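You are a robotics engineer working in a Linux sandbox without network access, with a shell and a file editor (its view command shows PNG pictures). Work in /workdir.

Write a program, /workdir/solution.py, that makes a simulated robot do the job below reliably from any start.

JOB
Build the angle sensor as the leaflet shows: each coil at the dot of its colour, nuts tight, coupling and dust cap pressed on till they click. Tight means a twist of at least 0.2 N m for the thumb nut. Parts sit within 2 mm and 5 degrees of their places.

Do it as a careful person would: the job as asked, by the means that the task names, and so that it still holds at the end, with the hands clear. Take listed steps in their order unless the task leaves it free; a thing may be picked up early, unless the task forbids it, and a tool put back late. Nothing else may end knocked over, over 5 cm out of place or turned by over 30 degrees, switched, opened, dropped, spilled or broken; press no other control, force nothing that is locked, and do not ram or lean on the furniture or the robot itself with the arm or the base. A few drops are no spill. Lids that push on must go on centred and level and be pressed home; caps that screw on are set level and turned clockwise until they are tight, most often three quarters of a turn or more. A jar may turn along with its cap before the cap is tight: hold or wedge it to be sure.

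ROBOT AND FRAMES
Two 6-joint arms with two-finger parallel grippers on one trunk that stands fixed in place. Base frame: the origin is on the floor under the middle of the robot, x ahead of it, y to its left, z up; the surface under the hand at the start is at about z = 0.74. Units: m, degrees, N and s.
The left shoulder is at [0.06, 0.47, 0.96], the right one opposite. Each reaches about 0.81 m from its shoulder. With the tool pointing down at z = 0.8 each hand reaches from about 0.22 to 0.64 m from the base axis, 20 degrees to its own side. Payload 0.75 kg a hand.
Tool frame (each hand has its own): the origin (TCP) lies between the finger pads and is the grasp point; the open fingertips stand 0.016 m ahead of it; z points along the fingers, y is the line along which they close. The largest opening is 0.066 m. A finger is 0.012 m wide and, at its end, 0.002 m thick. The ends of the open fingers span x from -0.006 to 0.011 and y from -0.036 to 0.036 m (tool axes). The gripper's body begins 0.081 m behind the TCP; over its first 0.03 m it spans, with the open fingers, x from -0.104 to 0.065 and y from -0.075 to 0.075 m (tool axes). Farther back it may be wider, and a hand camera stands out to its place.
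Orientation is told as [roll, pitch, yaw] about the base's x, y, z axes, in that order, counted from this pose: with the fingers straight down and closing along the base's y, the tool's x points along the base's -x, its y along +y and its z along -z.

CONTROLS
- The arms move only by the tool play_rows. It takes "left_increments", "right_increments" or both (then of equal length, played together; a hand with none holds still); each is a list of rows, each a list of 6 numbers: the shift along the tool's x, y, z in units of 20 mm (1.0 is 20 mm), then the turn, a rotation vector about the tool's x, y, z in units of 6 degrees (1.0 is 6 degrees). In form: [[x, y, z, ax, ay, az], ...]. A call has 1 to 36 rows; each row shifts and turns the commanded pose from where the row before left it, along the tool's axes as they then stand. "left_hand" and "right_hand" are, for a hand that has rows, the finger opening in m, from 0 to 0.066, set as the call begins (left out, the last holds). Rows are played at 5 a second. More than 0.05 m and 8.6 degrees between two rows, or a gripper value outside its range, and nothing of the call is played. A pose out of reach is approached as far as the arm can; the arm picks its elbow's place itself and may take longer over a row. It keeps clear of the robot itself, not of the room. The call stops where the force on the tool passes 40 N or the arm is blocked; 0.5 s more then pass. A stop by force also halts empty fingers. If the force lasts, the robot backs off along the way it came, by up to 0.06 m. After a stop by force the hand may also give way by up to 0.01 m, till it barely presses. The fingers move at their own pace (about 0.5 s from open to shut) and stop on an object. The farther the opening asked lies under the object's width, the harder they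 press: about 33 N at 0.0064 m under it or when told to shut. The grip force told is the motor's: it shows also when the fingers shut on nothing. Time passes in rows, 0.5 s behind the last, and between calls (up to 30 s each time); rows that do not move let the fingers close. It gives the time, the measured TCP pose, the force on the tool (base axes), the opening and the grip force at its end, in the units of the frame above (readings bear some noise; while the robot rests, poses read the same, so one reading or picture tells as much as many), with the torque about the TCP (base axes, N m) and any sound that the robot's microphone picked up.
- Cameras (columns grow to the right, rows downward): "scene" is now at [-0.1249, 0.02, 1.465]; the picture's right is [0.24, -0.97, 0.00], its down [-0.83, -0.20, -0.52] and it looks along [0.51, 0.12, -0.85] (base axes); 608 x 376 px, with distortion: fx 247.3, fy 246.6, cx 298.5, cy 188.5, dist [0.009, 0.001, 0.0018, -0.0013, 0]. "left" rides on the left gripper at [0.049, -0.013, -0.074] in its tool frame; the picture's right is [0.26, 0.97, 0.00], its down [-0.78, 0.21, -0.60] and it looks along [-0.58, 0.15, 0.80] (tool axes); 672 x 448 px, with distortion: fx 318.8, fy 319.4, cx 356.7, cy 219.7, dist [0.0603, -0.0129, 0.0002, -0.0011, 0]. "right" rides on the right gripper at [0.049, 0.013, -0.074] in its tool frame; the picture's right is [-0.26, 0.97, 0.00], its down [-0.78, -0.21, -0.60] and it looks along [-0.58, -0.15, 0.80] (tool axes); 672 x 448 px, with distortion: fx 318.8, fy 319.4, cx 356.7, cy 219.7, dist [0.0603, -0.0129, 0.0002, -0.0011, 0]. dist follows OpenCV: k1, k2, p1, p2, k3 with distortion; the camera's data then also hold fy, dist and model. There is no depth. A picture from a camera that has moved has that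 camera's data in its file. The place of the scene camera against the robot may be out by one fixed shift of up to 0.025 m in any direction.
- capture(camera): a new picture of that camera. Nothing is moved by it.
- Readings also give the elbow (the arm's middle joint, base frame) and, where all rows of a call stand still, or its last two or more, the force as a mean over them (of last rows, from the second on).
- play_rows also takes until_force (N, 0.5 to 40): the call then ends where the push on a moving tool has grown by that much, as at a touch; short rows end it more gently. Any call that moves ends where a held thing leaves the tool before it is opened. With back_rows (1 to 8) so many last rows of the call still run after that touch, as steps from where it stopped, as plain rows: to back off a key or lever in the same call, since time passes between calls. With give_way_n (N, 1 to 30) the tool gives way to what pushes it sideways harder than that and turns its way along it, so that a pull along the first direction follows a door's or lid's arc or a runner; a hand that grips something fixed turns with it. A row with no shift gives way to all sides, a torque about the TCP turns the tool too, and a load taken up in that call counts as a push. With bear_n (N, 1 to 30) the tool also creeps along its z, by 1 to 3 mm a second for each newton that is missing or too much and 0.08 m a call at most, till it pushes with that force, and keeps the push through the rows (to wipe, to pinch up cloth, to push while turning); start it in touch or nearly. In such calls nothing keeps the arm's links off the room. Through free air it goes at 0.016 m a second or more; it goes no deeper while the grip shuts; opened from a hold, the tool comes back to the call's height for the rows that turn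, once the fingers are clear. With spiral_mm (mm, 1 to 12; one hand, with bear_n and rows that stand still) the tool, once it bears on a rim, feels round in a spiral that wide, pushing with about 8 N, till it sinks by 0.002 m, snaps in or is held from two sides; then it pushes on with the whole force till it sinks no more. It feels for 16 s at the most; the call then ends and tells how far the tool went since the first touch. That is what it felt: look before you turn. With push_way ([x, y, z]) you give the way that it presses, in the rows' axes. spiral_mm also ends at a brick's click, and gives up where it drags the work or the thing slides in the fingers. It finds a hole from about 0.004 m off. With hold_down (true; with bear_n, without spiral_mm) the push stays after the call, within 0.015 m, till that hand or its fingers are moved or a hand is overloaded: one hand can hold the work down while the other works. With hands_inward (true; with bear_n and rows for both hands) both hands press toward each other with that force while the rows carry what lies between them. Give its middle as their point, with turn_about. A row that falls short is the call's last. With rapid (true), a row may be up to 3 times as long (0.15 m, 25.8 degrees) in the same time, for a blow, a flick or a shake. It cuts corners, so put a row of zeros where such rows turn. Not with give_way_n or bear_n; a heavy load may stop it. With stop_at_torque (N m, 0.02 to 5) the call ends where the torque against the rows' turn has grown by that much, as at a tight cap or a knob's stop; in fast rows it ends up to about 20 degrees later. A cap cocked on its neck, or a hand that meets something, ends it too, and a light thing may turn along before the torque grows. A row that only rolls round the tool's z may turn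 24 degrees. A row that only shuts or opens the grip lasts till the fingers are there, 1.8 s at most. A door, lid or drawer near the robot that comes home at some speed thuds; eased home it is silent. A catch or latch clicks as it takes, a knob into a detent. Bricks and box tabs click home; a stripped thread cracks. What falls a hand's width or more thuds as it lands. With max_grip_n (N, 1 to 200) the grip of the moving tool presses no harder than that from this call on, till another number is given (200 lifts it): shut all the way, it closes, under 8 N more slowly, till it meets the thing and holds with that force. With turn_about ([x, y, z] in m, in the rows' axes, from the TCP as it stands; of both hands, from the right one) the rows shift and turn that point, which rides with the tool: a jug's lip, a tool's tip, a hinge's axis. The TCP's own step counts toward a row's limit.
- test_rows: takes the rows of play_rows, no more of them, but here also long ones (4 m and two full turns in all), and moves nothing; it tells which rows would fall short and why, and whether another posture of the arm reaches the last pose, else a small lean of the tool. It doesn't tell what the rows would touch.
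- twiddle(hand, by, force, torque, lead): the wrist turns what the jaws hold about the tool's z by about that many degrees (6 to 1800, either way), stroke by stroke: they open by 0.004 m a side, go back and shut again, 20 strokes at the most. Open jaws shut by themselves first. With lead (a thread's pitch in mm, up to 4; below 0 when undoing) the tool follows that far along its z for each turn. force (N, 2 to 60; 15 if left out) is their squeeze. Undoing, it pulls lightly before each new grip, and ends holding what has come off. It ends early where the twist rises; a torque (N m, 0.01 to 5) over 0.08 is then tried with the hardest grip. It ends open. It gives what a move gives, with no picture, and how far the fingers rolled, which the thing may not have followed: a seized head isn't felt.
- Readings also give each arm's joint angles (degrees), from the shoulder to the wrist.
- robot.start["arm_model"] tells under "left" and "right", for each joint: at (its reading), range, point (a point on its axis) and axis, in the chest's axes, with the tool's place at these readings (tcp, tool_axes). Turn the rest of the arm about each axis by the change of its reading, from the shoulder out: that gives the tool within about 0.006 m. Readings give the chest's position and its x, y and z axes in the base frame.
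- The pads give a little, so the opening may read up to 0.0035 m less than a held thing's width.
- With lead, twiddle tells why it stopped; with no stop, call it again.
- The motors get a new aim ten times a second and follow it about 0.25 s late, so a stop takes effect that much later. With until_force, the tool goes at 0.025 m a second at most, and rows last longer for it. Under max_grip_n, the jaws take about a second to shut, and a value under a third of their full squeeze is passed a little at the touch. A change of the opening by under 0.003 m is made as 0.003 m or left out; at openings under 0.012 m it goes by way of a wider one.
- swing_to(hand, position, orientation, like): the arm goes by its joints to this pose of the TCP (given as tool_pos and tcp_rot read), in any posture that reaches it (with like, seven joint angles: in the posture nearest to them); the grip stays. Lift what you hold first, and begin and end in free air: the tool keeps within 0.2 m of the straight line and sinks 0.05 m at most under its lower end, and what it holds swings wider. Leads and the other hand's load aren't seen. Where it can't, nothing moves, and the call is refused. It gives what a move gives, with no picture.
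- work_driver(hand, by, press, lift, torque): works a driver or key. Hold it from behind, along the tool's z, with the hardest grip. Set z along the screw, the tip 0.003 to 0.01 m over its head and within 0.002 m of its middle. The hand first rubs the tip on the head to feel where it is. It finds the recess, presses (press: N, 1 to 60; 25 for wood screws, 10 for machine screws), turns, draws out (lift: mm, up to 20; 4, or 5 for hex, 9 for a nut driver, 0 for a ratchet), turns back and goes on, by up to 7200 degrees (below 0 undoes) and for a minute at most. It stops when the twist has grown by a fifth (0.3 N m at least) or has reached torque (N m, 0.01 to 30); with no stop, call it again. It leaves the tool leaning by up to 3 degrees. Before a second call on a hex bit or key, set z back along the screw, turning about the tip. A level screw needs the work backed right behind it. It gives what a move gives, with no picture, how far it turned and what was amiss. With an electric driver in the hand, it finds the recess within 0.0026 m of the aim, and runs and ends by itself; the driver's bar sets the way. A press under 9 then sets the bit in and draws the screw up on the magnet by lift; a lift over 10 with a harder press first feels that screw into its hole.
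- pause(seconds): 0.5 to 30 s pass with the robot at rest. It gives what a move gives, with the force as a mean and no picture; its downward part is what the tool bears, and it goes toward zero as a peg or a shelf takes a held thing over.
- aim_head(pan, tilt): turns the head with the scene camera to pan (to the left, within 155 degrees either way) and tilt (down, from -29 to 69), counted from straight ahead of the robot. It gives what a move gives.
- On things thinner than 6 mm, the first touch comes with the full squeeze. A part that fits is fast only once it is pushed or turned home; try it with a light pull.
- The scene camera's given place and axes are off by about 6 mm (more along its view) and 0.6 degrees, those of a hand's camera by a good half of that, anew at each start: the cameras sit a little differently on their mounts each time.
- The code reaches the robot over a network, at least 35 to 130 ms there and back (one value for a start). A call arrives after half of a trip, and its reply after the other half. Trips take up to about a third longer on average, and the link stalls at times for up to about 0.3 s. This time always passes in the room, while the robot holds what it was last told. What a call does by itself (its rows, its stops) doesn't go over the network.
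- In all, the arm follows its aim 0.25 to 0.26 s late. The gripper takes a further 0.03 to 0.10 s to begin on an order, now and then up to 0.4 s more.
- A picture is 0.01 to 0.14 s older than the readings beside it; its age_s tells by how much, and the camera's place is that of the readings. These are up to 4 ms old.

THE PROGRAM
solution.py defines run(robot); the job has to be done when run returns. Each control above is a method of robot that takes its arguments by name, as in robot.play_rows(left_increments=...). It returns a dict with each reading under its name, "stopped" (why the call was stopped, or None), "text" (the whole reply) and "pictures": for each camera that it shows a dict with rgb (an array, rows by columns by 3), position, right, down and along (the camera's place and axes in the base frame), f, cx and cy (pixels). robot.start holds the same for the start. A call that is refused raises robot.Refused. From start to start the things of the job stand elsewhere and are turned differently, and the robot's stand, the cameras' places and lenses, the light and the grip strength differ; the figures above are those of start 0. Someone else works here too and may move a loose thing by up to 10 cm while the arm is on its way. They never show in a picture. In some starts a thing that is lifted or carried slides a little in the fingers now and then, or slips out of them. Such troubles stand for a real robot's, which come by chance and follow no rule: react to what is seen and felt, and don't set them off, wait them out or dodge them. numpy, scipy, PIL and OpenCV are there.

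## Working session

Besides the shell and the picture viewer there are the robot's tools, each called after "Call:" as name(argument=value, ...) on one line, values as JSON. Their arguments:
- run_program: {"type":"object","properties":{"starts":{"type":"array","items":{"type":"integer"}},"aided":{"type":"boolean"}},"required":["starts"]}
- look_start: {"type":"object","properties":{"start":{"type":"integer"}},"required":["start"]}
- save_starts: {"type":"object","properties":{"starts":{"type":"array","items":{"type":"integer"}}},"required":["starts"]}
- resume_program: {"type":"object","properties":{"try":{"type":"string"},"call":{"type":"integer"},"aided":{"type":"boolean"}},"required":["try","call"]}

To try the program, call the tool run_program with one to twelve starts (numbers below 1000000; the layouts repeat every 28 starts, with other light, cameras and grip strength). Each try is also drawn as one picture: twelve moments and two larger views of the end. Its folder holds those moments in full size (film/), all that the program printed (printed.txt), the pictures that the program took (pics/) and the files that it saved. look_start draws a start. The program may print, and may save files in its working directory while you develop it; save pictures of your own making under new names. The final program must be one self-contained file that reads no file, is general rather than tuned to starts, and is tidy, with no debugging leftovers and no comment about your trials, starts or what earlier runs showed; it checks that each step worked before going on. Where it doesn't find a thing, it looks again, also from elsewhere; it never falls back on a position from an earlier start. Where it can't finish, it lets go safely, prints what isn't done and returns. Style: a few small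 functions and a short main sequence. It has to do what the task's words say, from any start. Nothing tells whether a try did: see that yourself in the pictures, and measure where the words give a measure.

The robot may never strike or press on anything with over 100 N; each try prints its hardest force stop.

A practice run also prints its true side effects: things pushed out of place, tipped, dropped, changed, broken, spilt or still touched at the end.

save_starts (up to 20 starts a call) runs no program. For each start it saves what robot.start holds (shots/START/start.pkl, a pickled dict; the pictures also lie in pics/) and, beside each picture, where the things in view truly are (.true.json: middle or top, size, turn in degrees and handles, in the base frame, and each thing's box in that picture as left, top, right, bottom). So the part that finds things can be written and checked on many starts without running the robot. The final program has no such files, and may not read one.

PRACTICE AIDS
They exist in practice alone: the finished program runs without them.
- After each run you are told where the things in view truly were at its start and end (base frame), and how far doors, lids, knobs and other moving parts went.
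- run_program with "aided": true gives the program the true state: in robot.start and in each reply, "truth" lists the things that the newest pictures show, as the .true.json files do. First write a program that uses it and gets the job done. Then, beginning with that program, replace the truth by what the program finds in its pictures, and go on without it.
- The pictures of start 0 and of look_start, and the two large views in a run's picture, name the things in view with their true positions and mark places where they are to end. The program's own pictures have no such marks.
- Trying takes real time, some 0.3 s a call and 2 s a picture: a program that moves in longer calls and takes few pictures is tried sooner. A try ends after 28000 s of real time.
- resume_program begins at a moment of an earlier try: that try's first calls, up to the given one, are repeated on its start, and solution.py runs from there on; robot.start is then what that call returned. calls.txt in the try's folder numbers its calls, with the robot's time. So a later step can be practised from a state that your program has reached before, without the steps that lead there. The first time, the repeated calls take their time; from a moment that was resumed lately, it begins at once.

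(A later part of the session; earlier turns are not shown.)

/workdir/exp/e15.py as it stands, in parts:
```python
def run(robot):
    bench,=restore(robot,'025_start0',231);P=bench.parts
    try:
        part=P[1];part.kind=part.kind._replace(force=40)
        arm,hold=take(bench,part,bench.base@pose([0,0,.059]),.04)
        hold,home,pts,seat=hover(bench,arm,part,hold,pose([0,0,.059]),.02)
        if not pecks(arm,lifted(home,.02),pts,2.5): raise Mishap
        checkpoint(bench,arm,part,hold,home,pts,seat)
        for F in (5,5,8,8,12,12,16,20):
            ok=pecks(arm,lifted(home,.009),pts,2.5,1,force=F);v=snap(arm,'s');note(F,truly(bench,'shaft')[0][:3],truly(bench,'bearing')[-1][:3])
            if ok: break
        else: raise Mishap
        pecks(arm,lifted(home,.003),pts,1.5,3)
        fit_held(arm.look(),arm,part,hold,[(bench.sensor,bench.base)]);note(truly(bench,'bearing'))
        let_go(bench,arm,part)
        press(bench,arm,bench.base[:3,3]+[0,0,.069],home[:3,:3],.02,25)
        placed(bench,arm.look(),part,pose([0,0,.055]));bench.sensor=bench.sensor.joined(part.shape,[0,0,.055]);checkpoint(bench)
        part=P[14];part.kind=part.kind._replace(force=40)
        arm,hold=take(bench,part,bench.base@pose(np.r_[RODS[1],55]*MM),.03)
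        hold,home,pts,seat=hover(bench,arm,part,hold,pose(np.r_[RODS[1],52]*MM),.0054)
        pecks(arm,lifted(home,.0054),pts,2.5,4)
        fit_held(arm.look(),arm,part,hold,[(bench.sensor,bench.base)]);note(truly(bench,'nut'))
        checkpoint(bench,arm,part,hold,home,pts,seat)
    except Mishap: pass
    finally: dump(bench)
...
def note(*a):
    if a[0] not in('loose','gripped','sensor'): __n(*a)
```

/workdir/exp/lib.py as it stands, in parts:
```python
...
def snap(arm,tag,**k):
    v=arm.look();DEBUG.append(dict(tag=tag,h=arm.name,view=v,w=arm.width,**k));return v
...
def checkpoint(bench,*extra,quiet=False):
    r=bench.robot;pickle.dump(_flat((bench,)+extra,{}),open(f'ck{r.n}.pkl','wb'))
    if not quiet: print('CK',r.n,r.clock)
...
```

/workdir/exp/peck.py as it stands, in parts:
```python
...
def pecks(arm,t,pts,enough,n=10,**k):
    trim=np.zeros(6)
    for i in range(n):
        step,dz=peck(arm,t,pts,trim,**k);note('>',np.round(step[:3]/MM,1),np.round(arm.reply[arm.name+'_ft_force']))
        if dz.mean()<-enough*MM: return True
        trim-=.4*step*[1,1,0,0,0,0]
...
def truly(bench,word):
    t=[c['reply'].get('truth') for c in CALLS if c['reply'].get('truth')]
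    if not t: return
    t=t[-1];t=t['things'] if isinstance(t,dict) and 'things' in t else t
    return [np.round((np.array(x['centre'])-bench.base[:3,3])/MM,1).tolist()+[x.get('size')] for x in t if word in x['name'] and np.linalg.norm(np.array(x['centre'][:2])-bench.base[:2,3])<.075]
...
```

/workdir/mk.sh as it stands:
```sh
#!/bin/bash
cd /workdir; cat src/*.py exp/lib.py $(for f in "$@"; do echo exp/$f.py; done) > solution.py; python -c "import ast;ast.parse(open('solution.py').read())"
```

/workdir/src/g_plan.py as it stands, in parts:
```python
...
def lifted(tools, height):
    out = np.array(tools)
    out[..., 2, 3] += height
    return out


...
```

Call:
resume_program(try="025_start0", call=231, aided=true)

```text
start 0: the program ran to its end; ended at 412 s after 28 calls; force stops 0; side effects: as bearing1 is still touched; picture: runs/026_start0/film.png
truly, at the start (base frame, m): coil middle [0.328, 0.26, 0.759], turned 67.0 degrees; coil middle [0.262, 0.366, 0.753], turned -124.0 degrees; coil middle [0.266, 0.177, 0.759], turned -90.0 degrees; coil middle [0.418, 0.148, 0.753], turned 80.0 degrees; coil middle [0.247, 0.225, 0.753], turned 107.0 degrees; coil middle [0.317, 0.411, 0.753], turned -1.0 degrees; ball bearing middle [0.517, -0.137, 0.745], turned -89.0 degrees; ball bearing middle [0.573, -0.11, 0.745], turned 113.0 degrees; magnet shaft middle [0.578, 0.025, 0.779], turned -77.0 degrees; spacer middle [0.544, 0.114, 0.759], turned -112.0 degrees; spacer middle [0.472, -0.169, 0.759], turned 136.0 degrees; spacer middle [0.612, 0.326, 0.759], turned 155.0 degrees; round circuit board middle [0.302, -0.296, 0.763], turned -155.0 degrees; end plate middle [0.491, -0.318, 0.751], turned 96.0 degrees; thumb nut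 middle [0.273, 0.082, 0.747], turned -62.0 degrees; thumb nut middle [0.241, 0.006, 0.747], turned -85.0 degrees
truly, at the end (base frame, m): coil middle [0.328, 0.26, 0.759], turned 67.0 degrees; coil middle [0.262, 0.366, 0.753], turned -124.0 degrees; coil middle [0.266, 0.177, 0.759], turned -90.0 degrees; coil middle [0.418, 0.148, 0.753], turned 80.0 degrees; coil middle [0.247, 0.225, 0.753], turned 107.0 degrees; coil middle [0.317, 0.411, 0.753], turned -1.0 degrees; ball bearing middle [0.42, 0.0, 0.834], turned 176.0 degrees; magnet shaft middle [0.42, -0.001, 0.801], turned -132.0 degrees; spacer middle [0.39, -0.052, 0.779], turned 106.0 degrees; round circuit board middle [0.42, 0.0, 0.811], turned -90.0 degrees; end plate middle [0.421, 0.0, 0.811], turned -90.0 degrees; thumb nut middle [0.273, 0.082, 0.747], turned -62.0 degrees; thumb nut middle [0.241, 0.006, 0.747], turned -85.0 degrees; thumb nut middle [0.248, -0.043, 0.747], turned -32.0 degrees; shaft coupling middle [0.232, -0.124, 0.748], turned 1.0 degrees; dust cap middle [0.289, -0.145, 0.747], turned -79.0 degrees
take bearing right 4.33 10.0
held 0.73 162 [0.51, -0.7, -0.38, 0.16, -0.03, 0.03]
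held 0.63 162 [0.06, 0.01, 0.23, -0.4, -0.05, -0.13]
> [-0.3, -1.7, -7.3] [5.0, 6.0, -1.0]
> [1.2, 1.3, 1.0] [6.0, 8.0, 2.0]
> [1.0, 0.5, 1.0] [6.0, 8.0, 2.0]
> [1.2, 0.2, 1.0] [7.0, 9.0, 3.0]
> [-0.1, 0.3, -0.3] [7.0, 10.0, 2.0]
> [-0.1, 0.2, -0.4] [7.0, 10.0, 2.0]
> [-0.5, 0.6, -0.4] [8.0, 10.0, 2.0]
> [-0.5, -0.0, -0.4] [2.0, 3.0, 1.0]
> [-0.5, -0.1, -0.4] [7.0, 10.0, 2.0]
> [-0.3, 0.4, -0.3] [8.0, 11.0, 2.0]
> [-0.4, 0.4, -0.4] [8.0, 11.0, 2.0]
```

```bash
cd /workdir && python - <<'EOF'
s=open('exp/e15.py').read()
s=s.replace("        if not pecks(arm,lifted(home,.009),pts,2.5): raise Mishap\n","""        checkpoint(bench,arm,part,hold,home,pts,seat)
        for F in (5,5,8,8,12,12,16,20):
            ok=pecks(arm,lifted(home,.009),pts,2.5,1,force=F);v=snap(arm,'s');note(F,truly(bench,'shaft')[0][:3],truly(bench,'bearing')[-1][:3])
            if ok: break
        else: raise Mishap
""")
open('exp/e15.py','w').write(s)
EOF
./mk.sh peck e15
```

```text
(no output)
```

Call:
resume_program(try="025_start0", call=231, aided=true)

```text
start 0: the program ran to its end; ended at 471 s after 71 calls; force stops 0; side effects: as nut0 is still touched; picture: runs/027_start0/film.png
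truly, at the start (base frame, m): coil middle [0.328, 0.26, 0.759], turned 67.0 degrees; coil middle [0.262, 0.366, 0.753], turned -124.0 degrees; coil middle [0.266, 0.177, 0.759], turned -90.0 degrees; coil middle [0.418, 0.148, 0.753], turned 80.0 degrees; coil middle [0.247, 0.225, 0.753], turned 107.0 degrees; coil middle [0.317, 0.411, 0.753], turned -1.0 degrees; ball bearing middle [0.517, -0.137, 0.745], turned -89.0 degrees; ball bearing middle [0.573, -0.11, 0.745], turned 113.0 degrees; magnet shaft middle [0.578, 0.025, 0.779], turned -77.0 degrees; spacer middle [0.544, 0.114, 0.759], turned -112.0 degrees; spacer middle [0.472, -0.169, 0.759], turned 136.0 degrees; spacer middle [0.612, 0.326, 0.759], turned 155.0 degrees; round circuit board middle [0.302, -0.296, 0.763], turned -155.0 degrees; end plate middle [0.491, -0.318, 0.751], turned 96.0 degrees; thumb nut middle [0.273, 0.082, 0.747], turned -62.0 degrees; thumb nut middle [0.241, 0.006, 0.747], turned -85.0 degrees
truly, at the end (base frame, m): coil middle [0.328, 0.26, 0.759], turned 67.0 degrees; coil middle [0.262, 0.366, 0.753], turned -124.0 degrees; coil middle [0.266, 0.177, 0.759], turned -90.0 degrees; coil middle [0.418, 0.148, 0.753], turned 80.0 degrees; coil middle [0.247, 0.225, 0.753], turned 107.0 degrees; coil middle [0.317, 0.411, 0.753], turned -1.0 degrees; ball bearing middle [0.42, 0.0, 0.829], turned 178.0 degrees; magnet shaft middle [0.42, 0.0, 0.8], turned -133.0 degrees; round circuit board middle [0.42, 0.0, 0.811], turned -90.0 degrees; end plate middle [0.42, 0.0, 0.811], turned -90.0 degrees; thumb nut middle [0.39, 0.052, 0.824], turned -69.0 degrees; thumb nut middle [0.241, 0.006, 0.747], turned -85.0 degrees; thumb nut middle [0.248, -0.043, 0.747], turned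 -32.0 degrees; shaft coupling middle [0.232, -0.124, 0.748], turned 1.0 degrees; dust cap middle [0.289, -0.145, 0.747], turned -79.0 degrees; angle sensor housing middle [0.42, 0.0, 0.785], turned -90.0 degrees
take bearing right 4.33 10.0
held 0.7 159 [0.65, -0.21, -0.36, 0.19, -0.31, 0.06]
held 0.61 159 [-0.25, 0.14, 0.3, -1.34, -1.59, -0.49]
> [0.1, -0.9, -7.9] [9.0, 11.0, -2.0]
CK 249 379.8
> [1.3, -0.1, 0.7] [6.0, 7.0, 4.0]
5 [0.9, 0.7, 41.0] [2.9, 0.7, 74.0]
> [0.9, 0.7, -0.1] [7.0, 9.0, 2.0]
5 [0.9, 0.7, 41.0] [1.9, 1.7, 74.0]
> [1.0, 0.7, -0.4] [5.0, 8.0, 4.0]
8 [0.9, 0.7, 41.0] [1.9, 1.7, 74.0]
> [0.6, 0.6, -0.7] [6.0, 8.0, 6.0]
8 [0.9, 0.7, 41.0] [1.9, 1.7, 74.0]
> [0.6, 0.6, -2.5] [6.0, 8.0, 5.0]
12 [0.9, 0.7, 41.0] [1.9, 1.7, 72.0]
> [0.6, 0.6, -2.9] [7.0, 8.0, 5.0]
12 [0.9, 0.7, 41.0] [1.9, 0.7, 71.0]
> [1.2, 1.8, 3.0] [5.0, 6.0, 2.0]
> [0.4, 0.7, 2.3] [3.0, 5.0, 3.0]
> [0.3, 0.4, 2.0] [7.0, 10.0, 3.0]
held 0.71 153 [0.13, -0.14, -0.21, 0.77, -0.58, 0.28]
[[1.9, 0.7, 70.0, [0.032, 0.032, 0.01]]]
F 10.0 [1.05, -1.97, 5.55] [0.0, -2.0, 16.0]  []
F 17.5 [1.13, -1.85, 5.27] [1.0, -2.0, 23.0]  []
F 25 [1.6, -1.96, 5.15] [4.0, 4.0, 30.0]  []
F 25 [1.46, -2.07, 4.95] [4.0, 3.0, 29.0]  []
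PLACED 0.63 [0.0, 0.2, 5.9, 4.4, -4.5, 0.0] [[0.9, 0.7, 69.0, [0.032, 0.032, 0.01]]]
CK 283 None
take thumb nut left 0.03 0.0
held 0.74 65 [-1.38, 0.09, 0.44, -0.8, -2.35, -0.06]
held 0.7 64 [0.78, -0.13, -0.36, 0.55, 4.92, -0.05]
> [-0.1, -0.6, 0.0] [-4.0, 3.0, 4.0]
> [0.0, -0.1, 0.1] [-4.0, 5.0, 4.0]
> [-0.1, -0.3, 0.1] [-7.0, 8.0, 5.0]
> [0.0, -0.4, 0.0] [1.0, 0.0, 6.0]
held 0.7 64 [0.45, -0.19, 0.05, 0.25, 2.0, -0.03]
[[-29.1, 52.7, 64.0, [0.026, 0.026, 0.014]]]
CK 302 None
```

```bash
cd /workdir && wc -l src/*.py exp/lib.py exp/peck.py exp/e15.py dev.py && cat mk.sh && cat src/a_geom.py src/b_vis.py
```

```text
   73 src/a_geom.py
  235 src/b_vis.py
  179 src/c_arm.py
   58 src/d_models.py
  197 src/e_bench.py
   38 src/f_survey.py
   80 src/g_plan.py
   91 src/h_hand.py
   66 exp/lib.py
  104 exp/peck.py
   28 exp/e15.py
   77 dev.py
 1226 total
#!/bin/bash
cd /workdir; cat src/*.py exp/lib.py $(for f in "$@"; do echo exp/$f.py; done) > solution.py; python -c "import ast;ast.parse(open('solution.py').read())"
import itertools
from collections import namedtuple

import cv2
import numpy as np
from scipy.optimize import least_squares
from scipy.spatial.transform import Rotation

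MM = 0.001
DEG = np.pi / 180
UP = np.array([0.0, 0.0, 1.0])
DEBUG = []


# ---------------------------------------------------------------- poses

def turn(vector):
    return cv2.Rodrigues(np.asarray(vector, float))[0]


def turn_of(matrix):
    return Rotation.from_matrix(matrix).as_rotvec()


def rot_y(angle):
    return turn([0, angle, 0])


def rot_z(angle):
    return turn([0, 0, angle])


def pose(place=(0, 0, 0), axes=np.eye(3)):
    out = np.eye(4)
    out[:3, :3], out[:3, 3] = axes, place
    return out


def inv(a):
    return pose(-a[:3, :3].T @ a[:3, 3], a[:3, :3].T)


def carry(a, points):
    return np.asarray(points) @ a[:3, :3].T + a[:3, 3]


def shifted(a, by):
    return pose(a[:3, 3] + by, a[:3, :3])


def nudged(a, step):
    """The pose shifted by step[:3] and turned about its own origin by step[3:]."""
    return pose(a[:3, 3] + step[:3], turn(step[3:]) @ a[:3, :3])


def step_between(a, b):
    return np.r_[b[:3, 3] - a[:3, 3], turn_of(b[:3, :3] @ a[:3, :3].T)]


def unit(v):
    return v / np.maximum(np.linalg.norm(v, axis=-1, keepdims=True), 1e-12)


def polar(radius, degrees):
    return radius * np.cos(degrees * DEG), radius * np.sin(degrees * DEG)


def yaw_of(a):
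    return np.arctan2(a[1, 0], a[0, 0])


def wrap(angle):
    return (angle + np.pi) % (2 * np.pi) - np.pi


# ---------------------------------------------------------------- shapes and their outlines

def tube(radius, z0, z1, at=(0, 0), bore=0.0, edges="tbs"):
    """An upright tube in mm. edges: t top rim, b bottom rim, s sides, i and j the bore's rims."""
    return at[0] * MM, at[1] * MM, z0 * MM, z1 * MM, radius * MM, bore * MM, edges


def ring(radius, z, at=(0, 0)):
    return at[0] * MM, at[1] * MM, z * MM, radius * MM


def polygon(corners, z):
    points = [np.array([x, y, z]) * MM for x, y in corners]
    return list(zip(points, points[1:] + points[:1]))


class Shape:
    """A rigid thing made of upright tubes, with further circles and lines that show on it."""

    def __init__(self, tubes, rings=(), lines=()):
        self.pieces = list(tubes), list(rings), list(lines)
        self.tubes = np.array([t[:6] for t in tubes])
        rings, sides = list(rings), []
        for x, y, z0, z1, radius, bore, edges in tubes:
            rims = {"t": (z1, radius), "b": (z0, radius), "i": (z1, bore), "j": (z0, bore)}
            rings += [(x, y) + rims[e] for e in edges if e in rims]
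            if "s" in edges:
                count = int(np.clip((z1 - z0) / (1.7 * MM), 1, 24))
                heights = z0 + (np.arange(count) + 0.5) / count * (z1 - z0)
                sides += [(x, y, z, radius, way) for z in heights for way in (-1, 1)]
        self.sides = np.array(sides).reshape(-1, 5)
        points, ways = [], []
        for x, y, z, radius in rings:
            count = int(np.clip(radius / (0.27 * MM), 16, 110))
            a = (np.arange(count) + 0.5) / count * 2 * np.pi
            points.append(np.c_[x + radius * np.cos(a), y + radius * np.sin(a), z + 0 * a])
            ways.append(np.c_[-np.sin(a), np.cos(a), 0 * a])
        for start, end in lines:
            count = int(np.clip(np.linalg.norm(end - start) / (3.1 * MM), 3, 36))
            points.append(start + np.outer((np.arange(count) + 0.5) / count, end - start))
            ways.append(np.tile(unit(end - start), (count, 1)))
        self.points, self.ways = np.vstack(points), np.vstack(ways)

    def joined(self, other, by):
        """This shape with another one set upright on it."""
        tubes, rings, lines = other.pieces
        return Shape(self.pieces[0] + [(t[0] + by[0], t[1] + by[1], t[2] + by[2], t[3] + by[2]) + t[4:] for t in tubes],
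                     self.pieces[1] + [(r[0] + by[0], r[1] + by[1], r[2] + by[2], r[3]) for r in rings],
                     self.pieces[2] + [(a + by, b + by) for a, b in lines])

    def gap(self, points):
        """The least distance from points (in the shape's frame, last but one axis) to its tubes."""
        x, y, z0, z1, radius, _ = self.tubes.T
        side = np.hypot(points[..., 0, None] - x, points[..., 1, None] - y) - radius
        end = np.maximum(z0 - points[..., 2, None], points[..., 2, None] - z1)
        outside = np.hypot(np.maximum(side, 0), np.maximum(end, 0))
        return (outside + np.minimum(np.maximum(side, end), 0)).min((-1, -2))

    def outline(self, eye):
        """Points on the edges as seen from eye, and the edges' directions there."""
        away = eye[:2] - self.sides[:, :2]
        radius = self.sides[:, 3]
        spread = np.arccos(np.minimum(radius / np.maximum(np.linalg.norm(away, axis=1), 1e-9), 1))
        a = np.arctan2(away[:, 1], away[:, 0]) + self.sides[:, 4] * spread
        sides = self.sides[:, :3] + radius[:, None] * np.c_[np.cos(a), np.sin(a), 0 * a]
        return np.vstack([self.points, sides]), np.vstack([self.ways, np.tile(UP, (len(a), 1))])

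    def hides(self, eye, points, grow):
        """Which points the tubes, made larger by grow, hide from eye."""
        ray = points - eye
        x, y, z0, z1, radius, bore = (c[None, :] for c in self.tubes.T)
        dx, dy, dz = (np.where(abs(c) < 1e-9, 1e-9, c)[:, None] for c in ray.T)
        low, high = (z0 - grow - eye[2]) / dz, (z1 + grow - eye[2]) / dz
        flat = dx * dx + dy * dy
        middle = ((x - eye[0]) * dx + (y - eye[1]) * dy) / flat
        miss = (x - eye[0]) ** 2 + (y - eye[1]) ** 2 - middle ** 2 * flat
        outer = np.sqrt(np.maximum((radius + grow) ** 2 - miss, 0) / flat)
        inner = np.sqrt(np.maximum(np.where(bore > 0, bore - grow, 0) ** 2 - miss, 0) / flat)
        enter = np.maximum(np.maximum(np.minimum(low, high), middle - outer), 0)
        leave = np.minimum(np.minimum(np.maximum(low, high), middle + outer), 1)
        return ((enter < leave) & ((enter < middle - inner) | (leave > middle + inner))).any(1)


def camera_pose(picture):
    axes = np.stack([picture["right"], picture["down"], picture["along"]], 1)
    return pose(picture["position"], turn(turn_of(axes)))


class View:
    """A picture, the pose of its camera, and the part of it that the fingers leave free."""

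    def __init__(self, picture, camera):
        self.rgb, self.camera = picture["rgb"], camera
        self.matrix = np.array([[picture["f"], 0, picture["cx"]], [0, picture["fy"], picture["cy"]], [0, 0, 1]])
        self.dist = np.asarray(picture["dist"], float)
        self.free = np.zeros(self.rgb.shape[:2], np.uint8)
        self.free[3:-3, 3:-3] = 1
        self.smooth = cv2.GaussianBlur(self.rgb.astype(np.float32), (0, 0), 0.7)
        self.slopes = [cv2.Scharr(self.smooth, cv2.CV_32F, 1 - k, k, scale=1 / 32) for k in (0, 1)]

    def pixels(self, points, camera=None):
        """Where the points show; those behind the camera land outside the picture."""
        local = carry(inv(self.camera if camera is None else camera), points)
        depth = np.maximum(local[..., 2], 1e-3)
        x, y = np.clip(local[..., 0] / depth, -1.9, 1.9), np.clip(local[..., 1] / depth, -1.9, 1.9)
        k1, k2, p1, p2, _ = self.dist
        r2 = x * x + y * y
        gain = 1 + k1 * r2 + k2 * np.minimum(r2, 3) ** 2
        u = x * gain + 2 * p1 * x * y + p2 * (r2 + 2 * x * x)
        v = y * gain + p1 * (r2 + 2 * y * y) + 2 * p2 * x * y
        out = np.stack([u, v], -1) * self.matrix.diagonal()[:2] + self.matrix[:2, 2]
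        return np.where(local[..., 2:] > 0.01, out, -1e3)

    def rays(self, pixels):
        flat = cv2.undistortPoints(np.asarray(pixels, float).reshape(-1, 1, 2), self.matrix, self.dist)[:, 0]
        return np.c_[flat, np.ones(len(flat))] @ self.camera[:3, :3].T

    def at_height(self, pixels, z):
        rays, eye = self.rays(pixels), self.camera[:3, 3]
        return eye + rays * ((z - eye[2]) / np.minimum(rays[:, 2], -1e-3))[:, None]

    def sample(self, image, pixels):
        grid = np.asarray(pixels, np.float32).reshape(len(pixels), -1, 2)
        out = cv2.remap(image, grid, None, cv2.INTER_LINEAR)
        return out.reshape(pixels.shape[:-1] + image.shape[2:])

    def shows(self, pixels):
        u, v = np.rint(pixels).astype(int).T
        height, width = self.free.shape
        return self.free[np.clip(v, 0, height - 1), np.clip(u, 0, width - 1)] > 0

    def edge_strength(self, pixels, normals):
        """How much more the colour changes across the expected edge than along it."""
        gx, gy = (self.sample(s, pixels) for s in self.slopes)
        nx, ny = normals[:, 0, None, None], normals[:, 1, None, None]
        across = np.linalg.norm(gx * nx + gy * ny, axis=-1)
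        along = np.linalg.norm(gx * ny - gy * nx, axis=-1)
        return np.maximum(across - along, 0)


Edges = namedtuple("Edges", "points pixels normals index")
Fit = namedtuple("Fit", "pose score count information")


def visible_edges(view, shape, place, others=()):
    """The edges of a shape at this place that the picture should show."""
    eye = view.camera[:3, 3]
    own_eye = carry(inv(place), eye)
    points, ways = shape.outline(own_eye)
    world = carry(place, points)
    pixels = view.pixels(world)
    index = np.flatnonzero(view.shows(pixels))
    index = index[~shape.hides(own_eye, points[index], -0.15 * MM)]
    for other, other_place in others:
        back = inv(other_place)
        index = index[~other.hides(carry(back, eye), carry(back, world[index]), 0.6 * MM)]
    way = view.pixels(carry(place, points[index] + 0.2 * MM * ways[index])) - pixels[index]
    return Edges(world[index], pixels[index], unit(way[:, ::-1] * [1, -1]), index)


def find_edges(view, edges, reach):
    """For each expected edge point, the offset in pixels to the likeliest edge and its weight."""
    offsets = np.arange(-reach - 0.5, reach + 0.6, 0.5)
    strength = view.edge_strength(edges.pixels[:, None] + offsets[:, None] * edges.normals[:, None], edges.normals)
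    middle = strength[:, 1:-1]
    peak = (middle >= strength[:, :-2]) & (middle > strength[:, 2:])
    merit = peak * middle / (middle + 6) * np.exp(-0.5 * (offsets[1:-1] / (0.8 * reach)) ** 2)
    best = merit.argmax(1)
    rows = np.arange(len(best))
    a, b, c = (strength[rows, best + k] for k in range(3))
    offset = offsets[best + 1] + 0.25 * np.clip((a - c) / np.minimum(a - 2 * b + c, -1e-6), -1, 1)
    return offset, peak[rows, best] * b * b / (b * b + 25)


def edge_gains(view, edges, centre):
    """Pixels that each edge point moves across its edge per shift and per turn about centre."""
    local = carry(inv(view.camera), edges.points)
    scale = view.matrix[0, 0] / local[:, 2:]
    push = np.c_[edges.normals, -(edges.normals * local[:, :2]).sum(1) / local[:, 2]] * scale
    push = push @ view.camera[:3, :3].T
    return np.c_[push, np.cross(edges.points - centre, push)]


def fit_shape(view, shape, guess, spread, others=(), reaches=(6, 4, 3, 2, 2, 1.5), start=None):
    """Pulls a shape onto the picture's edges. spread is the covariance of the guess."""
    prior = np.linalg.inv(spread)
    place, information = guess if start is None else start, prior
    for reach in reaches:
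        edges = visible_edges(view, shape, place, others)
        if len(edges.index) < 8:
            return Fit(guess, 0.0, 0, prior)
        offset, weight = find_edges(view, edges, reach)
        gains, drift, step = edge_gains(view, edges, place[:3, 3]), step_between(guess, place), np.zeros(6)
        for width in (0.7 * reach, 0.4 * reach, 0.3 * reach):
            trust = weight / (1 + ((offset - gains @ step) / width) ** 2) ** 2
            trust *= 0.5 / max(0.3 * reach, 0.5) ** 2
            information = prior + gains.T @ (trust[:, None] * gains)
            step = np.linalg.solve(information, gains.T @ (trust * offset) - prior @ drift)
        place = nudged(place, step)
    score = np.mean(weight / (1 + ((offset - gains @ step) / 0.8) ** 4))
    return Fit(place, score, len(offset), information)


def likely_shifts(view, edges, reach, count):
    """The shifts of the picture, within reach pixels, at which the edges fit best."""
    stride = max(1.0, reach / 22)
    line = np.arange(-reach, reach + 0.1, stride)
    shifts = np.stack(np.meshgrid(line, line), -1).reshape(-1, 2)
    pick = np.linspace(0, len(edges.index) - 1, min(len(edges.index), 120)).astype(int)
    strength = view.edge_strength(edges.pixels[pick, None] + shifts, edges.normals[pick])
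    merit = (strength / (strength + 4)).mean(0).reshape(len(line), -1)
    peaks = np.flatnonzero(merit == cv2.dilate(merit, np.ones((5, 5))))
    return shifts[peaks[np.argsort(-merit.ravel()[peaks])[:count]]]


def search_shape(view, shape, guess, spread, others=(), reach=20, count=3, reaches=(4, 3, 2, 2, 1.5)):
    """As fit_shape, from a guess that may be out by up to reach pixels."""
    edges = visible_edges(view, shape, guess, others)
    if len(edges.index) < 8:
        return Fit(guess, 0.0, 0, np.linalg.inv(spread))
    gains = edge_gains(view, edges, guess[:3, 3])
    solve = np.linalg.solve(np.linalg.inv(spread) + gains.T @ gains, gains.T)
    fits = [fit_shape(view, shape, guess, spread, others, reaches, nudged(guess, solve @ (edges.normals @ shift)))
            for shift in likely_shifts(view, edges, reach, count)]
    return max(fits, key=lambda fit: fit.score * min(1, fit.count / (0.7 * len(edges.index))))


def spread_of(shift_mm, turn_deg, axes=np.eye(3), lever=np.zeros(3)):
    """Covariance of a pose that may shift along and turn about these axes; lever leads from the pivot to it."""
    frame = np.kron(np.eye(2), axes)
    frame[:3, 3:] = np.cross(lever, np.eye(3)) @ axes
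    sigma = np.r_[np.broadcast_to(shift_mm, 3) * MM, np.broadcast_to(turn_deg, 3) * DEG]
    return frame @ np.diag(sigma ** 2) @ frame.T
```

```bash
cd /workdir && cat src/c_arm.py src/d_models.py
```

```text
# ---------------------------------------------------------------- the arms

SIDES = {"left": -1, "right": 1}
DOWN = np.diag([-1.0, 1.0, -1.0])
UPPER_ARM, UPPER_ARM_BEND, FOREARM, HAND = np.hypot(0.0595, 0.3), np.arctan2(0.0595, 0.3), 0.3, 0.1997
JOINT_LOW = np.array([-75, -98, 28, -169, 10, -169]) * DEG
JOINT_HIGH = np.array([125, 68, 170, 169, 121, 169]) * DEG
FRICTION = np.array([0.2, 0.65, 0.36, 0.07, 0.08, 0.2]) * DEG
ROW_UNITS = np.array([20 * MM] * 3 + [6 * DEG] * 3)
OPEN = 0.066
FINGER = np.array([(14.6, -1.4, 9.2, 0.2, 2.3), (-42, -26, 24.3, 5, 27), (-47, -28, 28, 5.4, 29), (-54, -29, 29.8, 6, 30),
                   (-61, -29, 26, 6, 30), (-81, -24, 22, 4, 30)]) * MM  # sections: z, span in x, span in y


def box_points(x, y, z, pitch):
    """Points on the faces of a box whose spans are given in mm."""
    lines = [np.linspace(low, high, int((high - low) / pitch) + 2) for low, high in (x, y, z)]
    grid = np.stack(np.meshgrid(*lines), -1).reshape(-1, 3)
    return grid[((grid == grid.min(0)) | (grid == grid.max(0))).any(1)] * MM


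def finger_points(opening, heights, across):
    """Points round one finger's sections at these heights along the tool."""
    x0, x1, y0, y1 = (np.interp(-heights, -FINGER[:, 0], column)[:, None] for column in FINGER.T[1:])
    a, b = (g.ravel() for g in np.meshgrid(np.linspace(0, 1, across), [0, 0.5, 1]))
    points = np.broadcast_arrays(x0 + a * (x1 - x0), opening / 2 + y0 + b * (y1 - y0), heights[:, None])
    return np.stack(points, -1).reshape(-1, 3)


def gripper_points(side, opening):
    finger = finger_points(opening, np.r_[14.6:-20:-3.5, -20:-82:-6] * MM, 6)
    camera = box_points((-7.5, 7.5), (-7.5, 7.5), (-15, 0), 5) @ turn(np.array([-0.15 * side, -0.62, 0])).T
    return np.vstack([finger, finger * [1, -1, 1], camera + np.array([49, 13 * side, -74]) * MM,
                      box_points((-30, 30), (-75, 75), (-106, -81), 12), box_points((30, 60), (-20, 20), (-104, -90), 10),
                      box_points((-104, -66), (-48, 48), (-145, -105), 19), box_points((-36, 36), (-36, 36), (-230, -106), 30)])


def shoulder(side):
    return np.array([0.06, -0.47 * side, 0.96])


def tool_pose(side, q):
    heading = rot_z(side * q[0])
    reach = UPPER_ARM * rot_y(q[1] + UPPER_ARM_BEND)[:, 2] + FOREARM * rot_y(q[1] + q[2])[:, 2]
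    axes = heading @ rot_y(q[1] + q[2]) @ rot_z(side * q[3]) @ rot_y(q[4]) @ rot_z(side * q[5])
    return pose(shoulder(side) + heading @ reach + HAND * axes[:, 2], axes)


def joints_for(side, tool):
    """Joint angles for a tool pose or a stack of them; a pose out of reach gives a straight elbow."""
    wrist = tool[..., :3, 3] - HAND * tool[..., :3, 2] - shoulder(side)
    heading = np.arctan2(wrist[..., 1], wrist[..., 0])
    out, up = np.hypot(wrist[..., 0], wrist[..., 1]), wrist[..., 2]
    bend = np.arccos(np.clip((out ** 2 + up ** 2 - UPPER_ARM ** 2 - FOREARM ** 2) / (2 * UPPER_ARM * FOREARM), -1, 1))
    lean = np.arctan2(out, up) - np.arctan2(FOREARM * np.sin(bend), UPPER_ARM + FOREARM * np.cos(bend))
    forearm = Rotation.from_euler("ZY", np.stack([heading, lean + bend], -1)).as_matrix()
    m = np.swapaxes(forearm, -1, -2) @ tool[..., :3, :3]
    return np.stack([side * heading, lean - UPPER_ARM_BEND, bend + UPPER_ARM_BEND,
                     side * np.arctan2(m[..., 1, 2], m[..., 0, 2]), np.arccos(np.clip(m[..., 2, 2], -1, 1)),
                     side * np.arctan2(m[..., 2, 1], -m[..., 2, 0])], -1)


def jacobian(side, q):
    tool = tool_pose(side, q)
    return np.array([step_between(tool, tool_pose(side, q + step)) for step in 1e-5 * np.eye(6)]).T / 1e-5


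def sag(side, q):
    """How far the joints give under the weight of the arm."""
    lever = -jacobian(side, q)[2]
    upper, fore = lever[1] - lever[2], FOREARM * np.sin(q[1] + q[2])
    hand = lever[2] - fore
    return np.array([0, 3 * upper + 2.1 * fore + 0.5 * hand, 1.9 * fore + hand, 3.3 * lever[3], 1.6 * lever[4], 0]) * DEG


def line_between(a, b, stride, swing=7 * DEG):
    """Poses along the straight way from a to b, b included."""
    step = step_between(a, b)
    count = max(1, int(np.ceil(max(np.linalg.norm(step[:3]) / stride, np.linalg.norm(step[3:]) / swing) - 0.05)))
    return [nudged(a, step * (k + 1) / count) for k in range(count)]


class Arm:
    """One arm. Poses are true ones: the joints' offsets, sag and friction are allowed for here."""

    def __init__(self, robot, name):
        self.robot, self.name, self.side = robot, name, SIDES[name]
        self.offsets, self.bias, self.way = np.zeros(6), np.zeros(6), np.zeros(6)
        self.take(robot.start)
        self.goal, self.command = self.joints, self.reading
        self.nominal_mount = self.mount = inv(self.reading) @ camera_pose(robot.start["pictures"][name])
        self.lens = View(robot.start["pictures"][name], self.mount)
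        self.mask_fingers(self.lens)

    def take(self, reply):
        self.reply = reply
        axes = Rotation.from_euler("xyz", reply[self.name + "_tcp_rot"], degrees=True).as_matrix() @ DOWN
        self.reading = pose(reply[self.name + "_tool_pos"], axes)
        self.width = reply[self.name + "_width"]

    @property
    def joints(self):
        return joints_for(self.side, self.reading) + self.offsets

    @property
    def tool(self):
        return tool_pose(self.side, self.joints)

    def room(self, tools):
        """The least room that any joint has left in these poses."""
        q = joints_for(self.side, tools) - self.offsets
        return np.minimum(q - JOINT_LOW, JOINT_HIGH - q).min(-1)

    def aim(self, tool):
        """The pose to command next so that the tool comes to this one."""
        q = joints_for(self.side, tool)
        self.way = np.clip(self.way + (q - self.goal) / (0.04 * DEG), -1, 1)
        self.goal = q
        q = q - self.offsets - sag(self.side, q) - self.bias + FRICTION * self.way
        return tool_pose(self.side, np.clip(q, JOINT_LOW - 4 * DEG, JOINT_HIGH + 4 * DEG))

    def rows_to(self, command):
        rows = []
        for stop in line_between(self.command, command, 45 * MM, 8 * DEG):
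            step = inv(self.command) @ stop
            row = np.round(np.r_[step[:3, 3], turn_of(step[:3, :3])] / ROW_UNITS, 2)
            self.command = self.command @ pose((row * ROW_UNITS)[:3], turn((row * ROW_UNITS)[3:]))
            rows.append(row.tolist())
        return rows

    def play(self, rows, opening=None, **options):
        if opening is not None:
            options[self.name + "_hand"] = float(np.clip(opening, 0, 0.066))
        for first in range(0, len(rows), 36):
            self.take(self.robot.play_rows(**{self.name + "_increments": rows[first:first + 36]}, **options))
            if self.reply["stopped"]:
                break
        return self.reply

    def follow(self, tools, **options):
        return self.play([row for tool in tools for row in self.rows_to(self.aim(tool))], **options)

    def learn(self):
        """After a move through free air, takes what is left of the error as the joints' bias."""
        self.bias = np.clip(self.bias + self.joints - self.goal, -2 * DEG, 2 * DEG)
        self.goal = self.joints

    def move(self, tool, stride=20 * MM, **options):
        return self.follow(line_between(tool_pose(self.side, self.goal), tool, stride), **options)

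    def swing(self, tool):
        self.bias[:] = 0
        command = self.aim(tool)
        self.take(self.robot.swing_to(
            hand=self.name, position=command[:3, 3].tolist(),
            orientation=Rotation.from_matrix(command[:3, :3] @ DOWN).as_euler("xyz", degrees=True).tolist(),
            like=np.insert(joints_for(self.side, command) / DEG, 2, 0).tolist()))
        self.command = command

    def grip(self, opening, **options):
        return self.play([[0] * 6], opening, **options)

    def look(self):
        picture = self.robot.capture(camera=self.name)["pictures"][self.name]
        read = joints_for(self.side, camera_pose(picture) @ inv(self.nominal_mount))
        view = View(picture, tool_pose(self.side, read + self.offsets) @ self.mount)
        view.read_joints = read
        self.mask_fingers(view)
        return view

    def mask_fingers(self, view):
        for (top, *_), (bottom, *_) in zip(FINGER, FINGER[1:]):
            for way in (1, -1):
                pixels = view.pixels(finger_points(self.width, np.linspace(top, bottom, 5), 5) * [1, way, 1], self.mount)
                hull = cv2.convexHull(np.rint(pixels[pixels[:, 0] > -999]).astype(np.int32))
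                cv2.fillConvexPoly(view.free, hull, 0)
                cv2.polylines(view.free, [hull], True, 0, 7 if top == FINGER[0, 0] else 15)


# ---------------------------------------------------------------- the sensor and its parts (mm)

TABLE, BASE_TOP = 0.74, 0.76
CORES = [polar(40, 30 + 60 * k) for k in range(6)]
DOTS = [polar(60, 30 + 60 * k) for k in range(6)]
RODS = [polar(60, 120 * k) for k in range(3)]
FIXTURE = (81.4, 104.6)
CORNERS = [(1, 1), (-1, 1), (-1, -1), (1, -1)]

BASE = Shape(
    [tube(69.3, -8.5, 0, edges="t"), tube(20.9, 0, 5.8, bore=16.5, edges="ti")]
    + [tube(4.75, 0, 22.5, at, edges="bs") for at in CORES] + [tube(3.53, 22.5, 24.85, at, edges="t") for at in CORES]
    + [tube(2.77, 0, 47, at, edges="s") for at in RODS] + [tube(3, 47, 57.4, at, edges="ts") for at in RODS]
    + [tube(4.32, -8.5, -5.74, (69.94 * a, 93.03 * b), edges="t") for a, b in CORNERS],
    [ring(3.26, 0.1, at) for at in DOTS],
    polygon([(FIXTURE[0] * a, FIXTURE[1] * b) for a, b in CORNERS], -8.5)
    + polygon([(-60.9 + 4.6 * a, 13.14 * b) for a, b in CORNERS], 0.1))

CONNECTOR = (-45, 0)

# grip: the point that the fingertips take, width: the part's size there, reach: how far it slides on until it is home,
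# drop: how far above home it is let go, keyed: its turn matters, flips: either end may be up.
Kind = namedtuple("Kind", "name shape grip width reach drop force keyed flips")


def kind(name, shape, grip, width, reach, drop=0.0, force=20, keyed=False, flips=False):
    return Kind(name, shape, np.array(grip) * MM, width * MM, reach * MM, drop * MM, force, keyed, flips)


BEARING = kind("bearing", Shape([tube(15.85, 0, 10, bore=6, edges="tbsi")], [ring(13.35, 10), ring(8.4, 10)]),
               (0, 0, 6), 32, 6, drop=3)
COIL = kind("coil", Shape([tube(12, 0.1, 1.5, edges="b"), tube(11, 1.5, 24.5, edges=""), tube(11.5, 7.1, 19),
                           tube(12, 24.5, 25.9, bore=5.3, edges="ti")]), (0, 0, 18), 24, 25, flips=True)
SHAFT = kind("shaft", Shape([tube(5.75, 0, 12, edges="bs"), tube(18.9, 12, 32), tube(5.8, 32, 68), tube(3.9, 68, 77.5, edges="s"),
                             tube(3.1, 77.5, 79, edges="t")]), (0, 0, 52), 11.6, 10)
SPACER = kind("spacer", Shape([tube(7.1, 0, 37.9, bore=3.15, edges="tbsi")]), (0, 0, 27), 14, 57.4, flips=True)
BOARD = kind("board", Shape([tube(68, 0, 1.9, bore=9.8, edges="ti"), tube(9, 1.9, 15, CONNECTOR), tube(6.8, 15, 26, CONNECTOR)],
                            [ring(radius, 1.9, at) for at in RODS for radius in (3.25, 6.1)]),
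             CONNECTOR + (9,), 18, 19.4, force=40, keyed=True)
PLATE = kind("end plate", Shape([tube(70, 8, 12, bore=10, edges="tb"), tube(21, 12, 22, bore=17.1, edges="tbsi"),
                                 tube(21, 12, 15, bore=10.1, edges="i")] + [tube(6.5, 0, 8, at, edges="bs") for at in RODS],
                                [ring(3.25, 12, at) for at in RODS] + [ring(10.15, 12, CONNECTOR)]),
             (0, 0, 17.5), 42, 17.4, force=40, keyed=True)
NUT = kind("thumb nut", Shape([tube(7, 0, 5, edges=""), tube(12.9, 5, 13.4, edges="bs"), tube(12.7, 13.4, 14, bore=3.45, edges="ti")]),
           (0, 0, 9.5), 26, 5.4)
CAP = kind("dust cap", Shape([tube(10.4, 0, 13.7)]), (0, 0, 8), 21, 11)
COUPLING = kind("coupling", Shape([tube(12.05, 0, 15.5)]), (0, 0, 9), 24, 11)


def height_of(kind):
    return kind.shape.tubes[:, 3].max()


class Part:
    def __init__(self, kind, place, colour=None):
        self.kind, self.shape, self.pose, self.colour, self.loose = kind, kind.shape, place, colour, True
```

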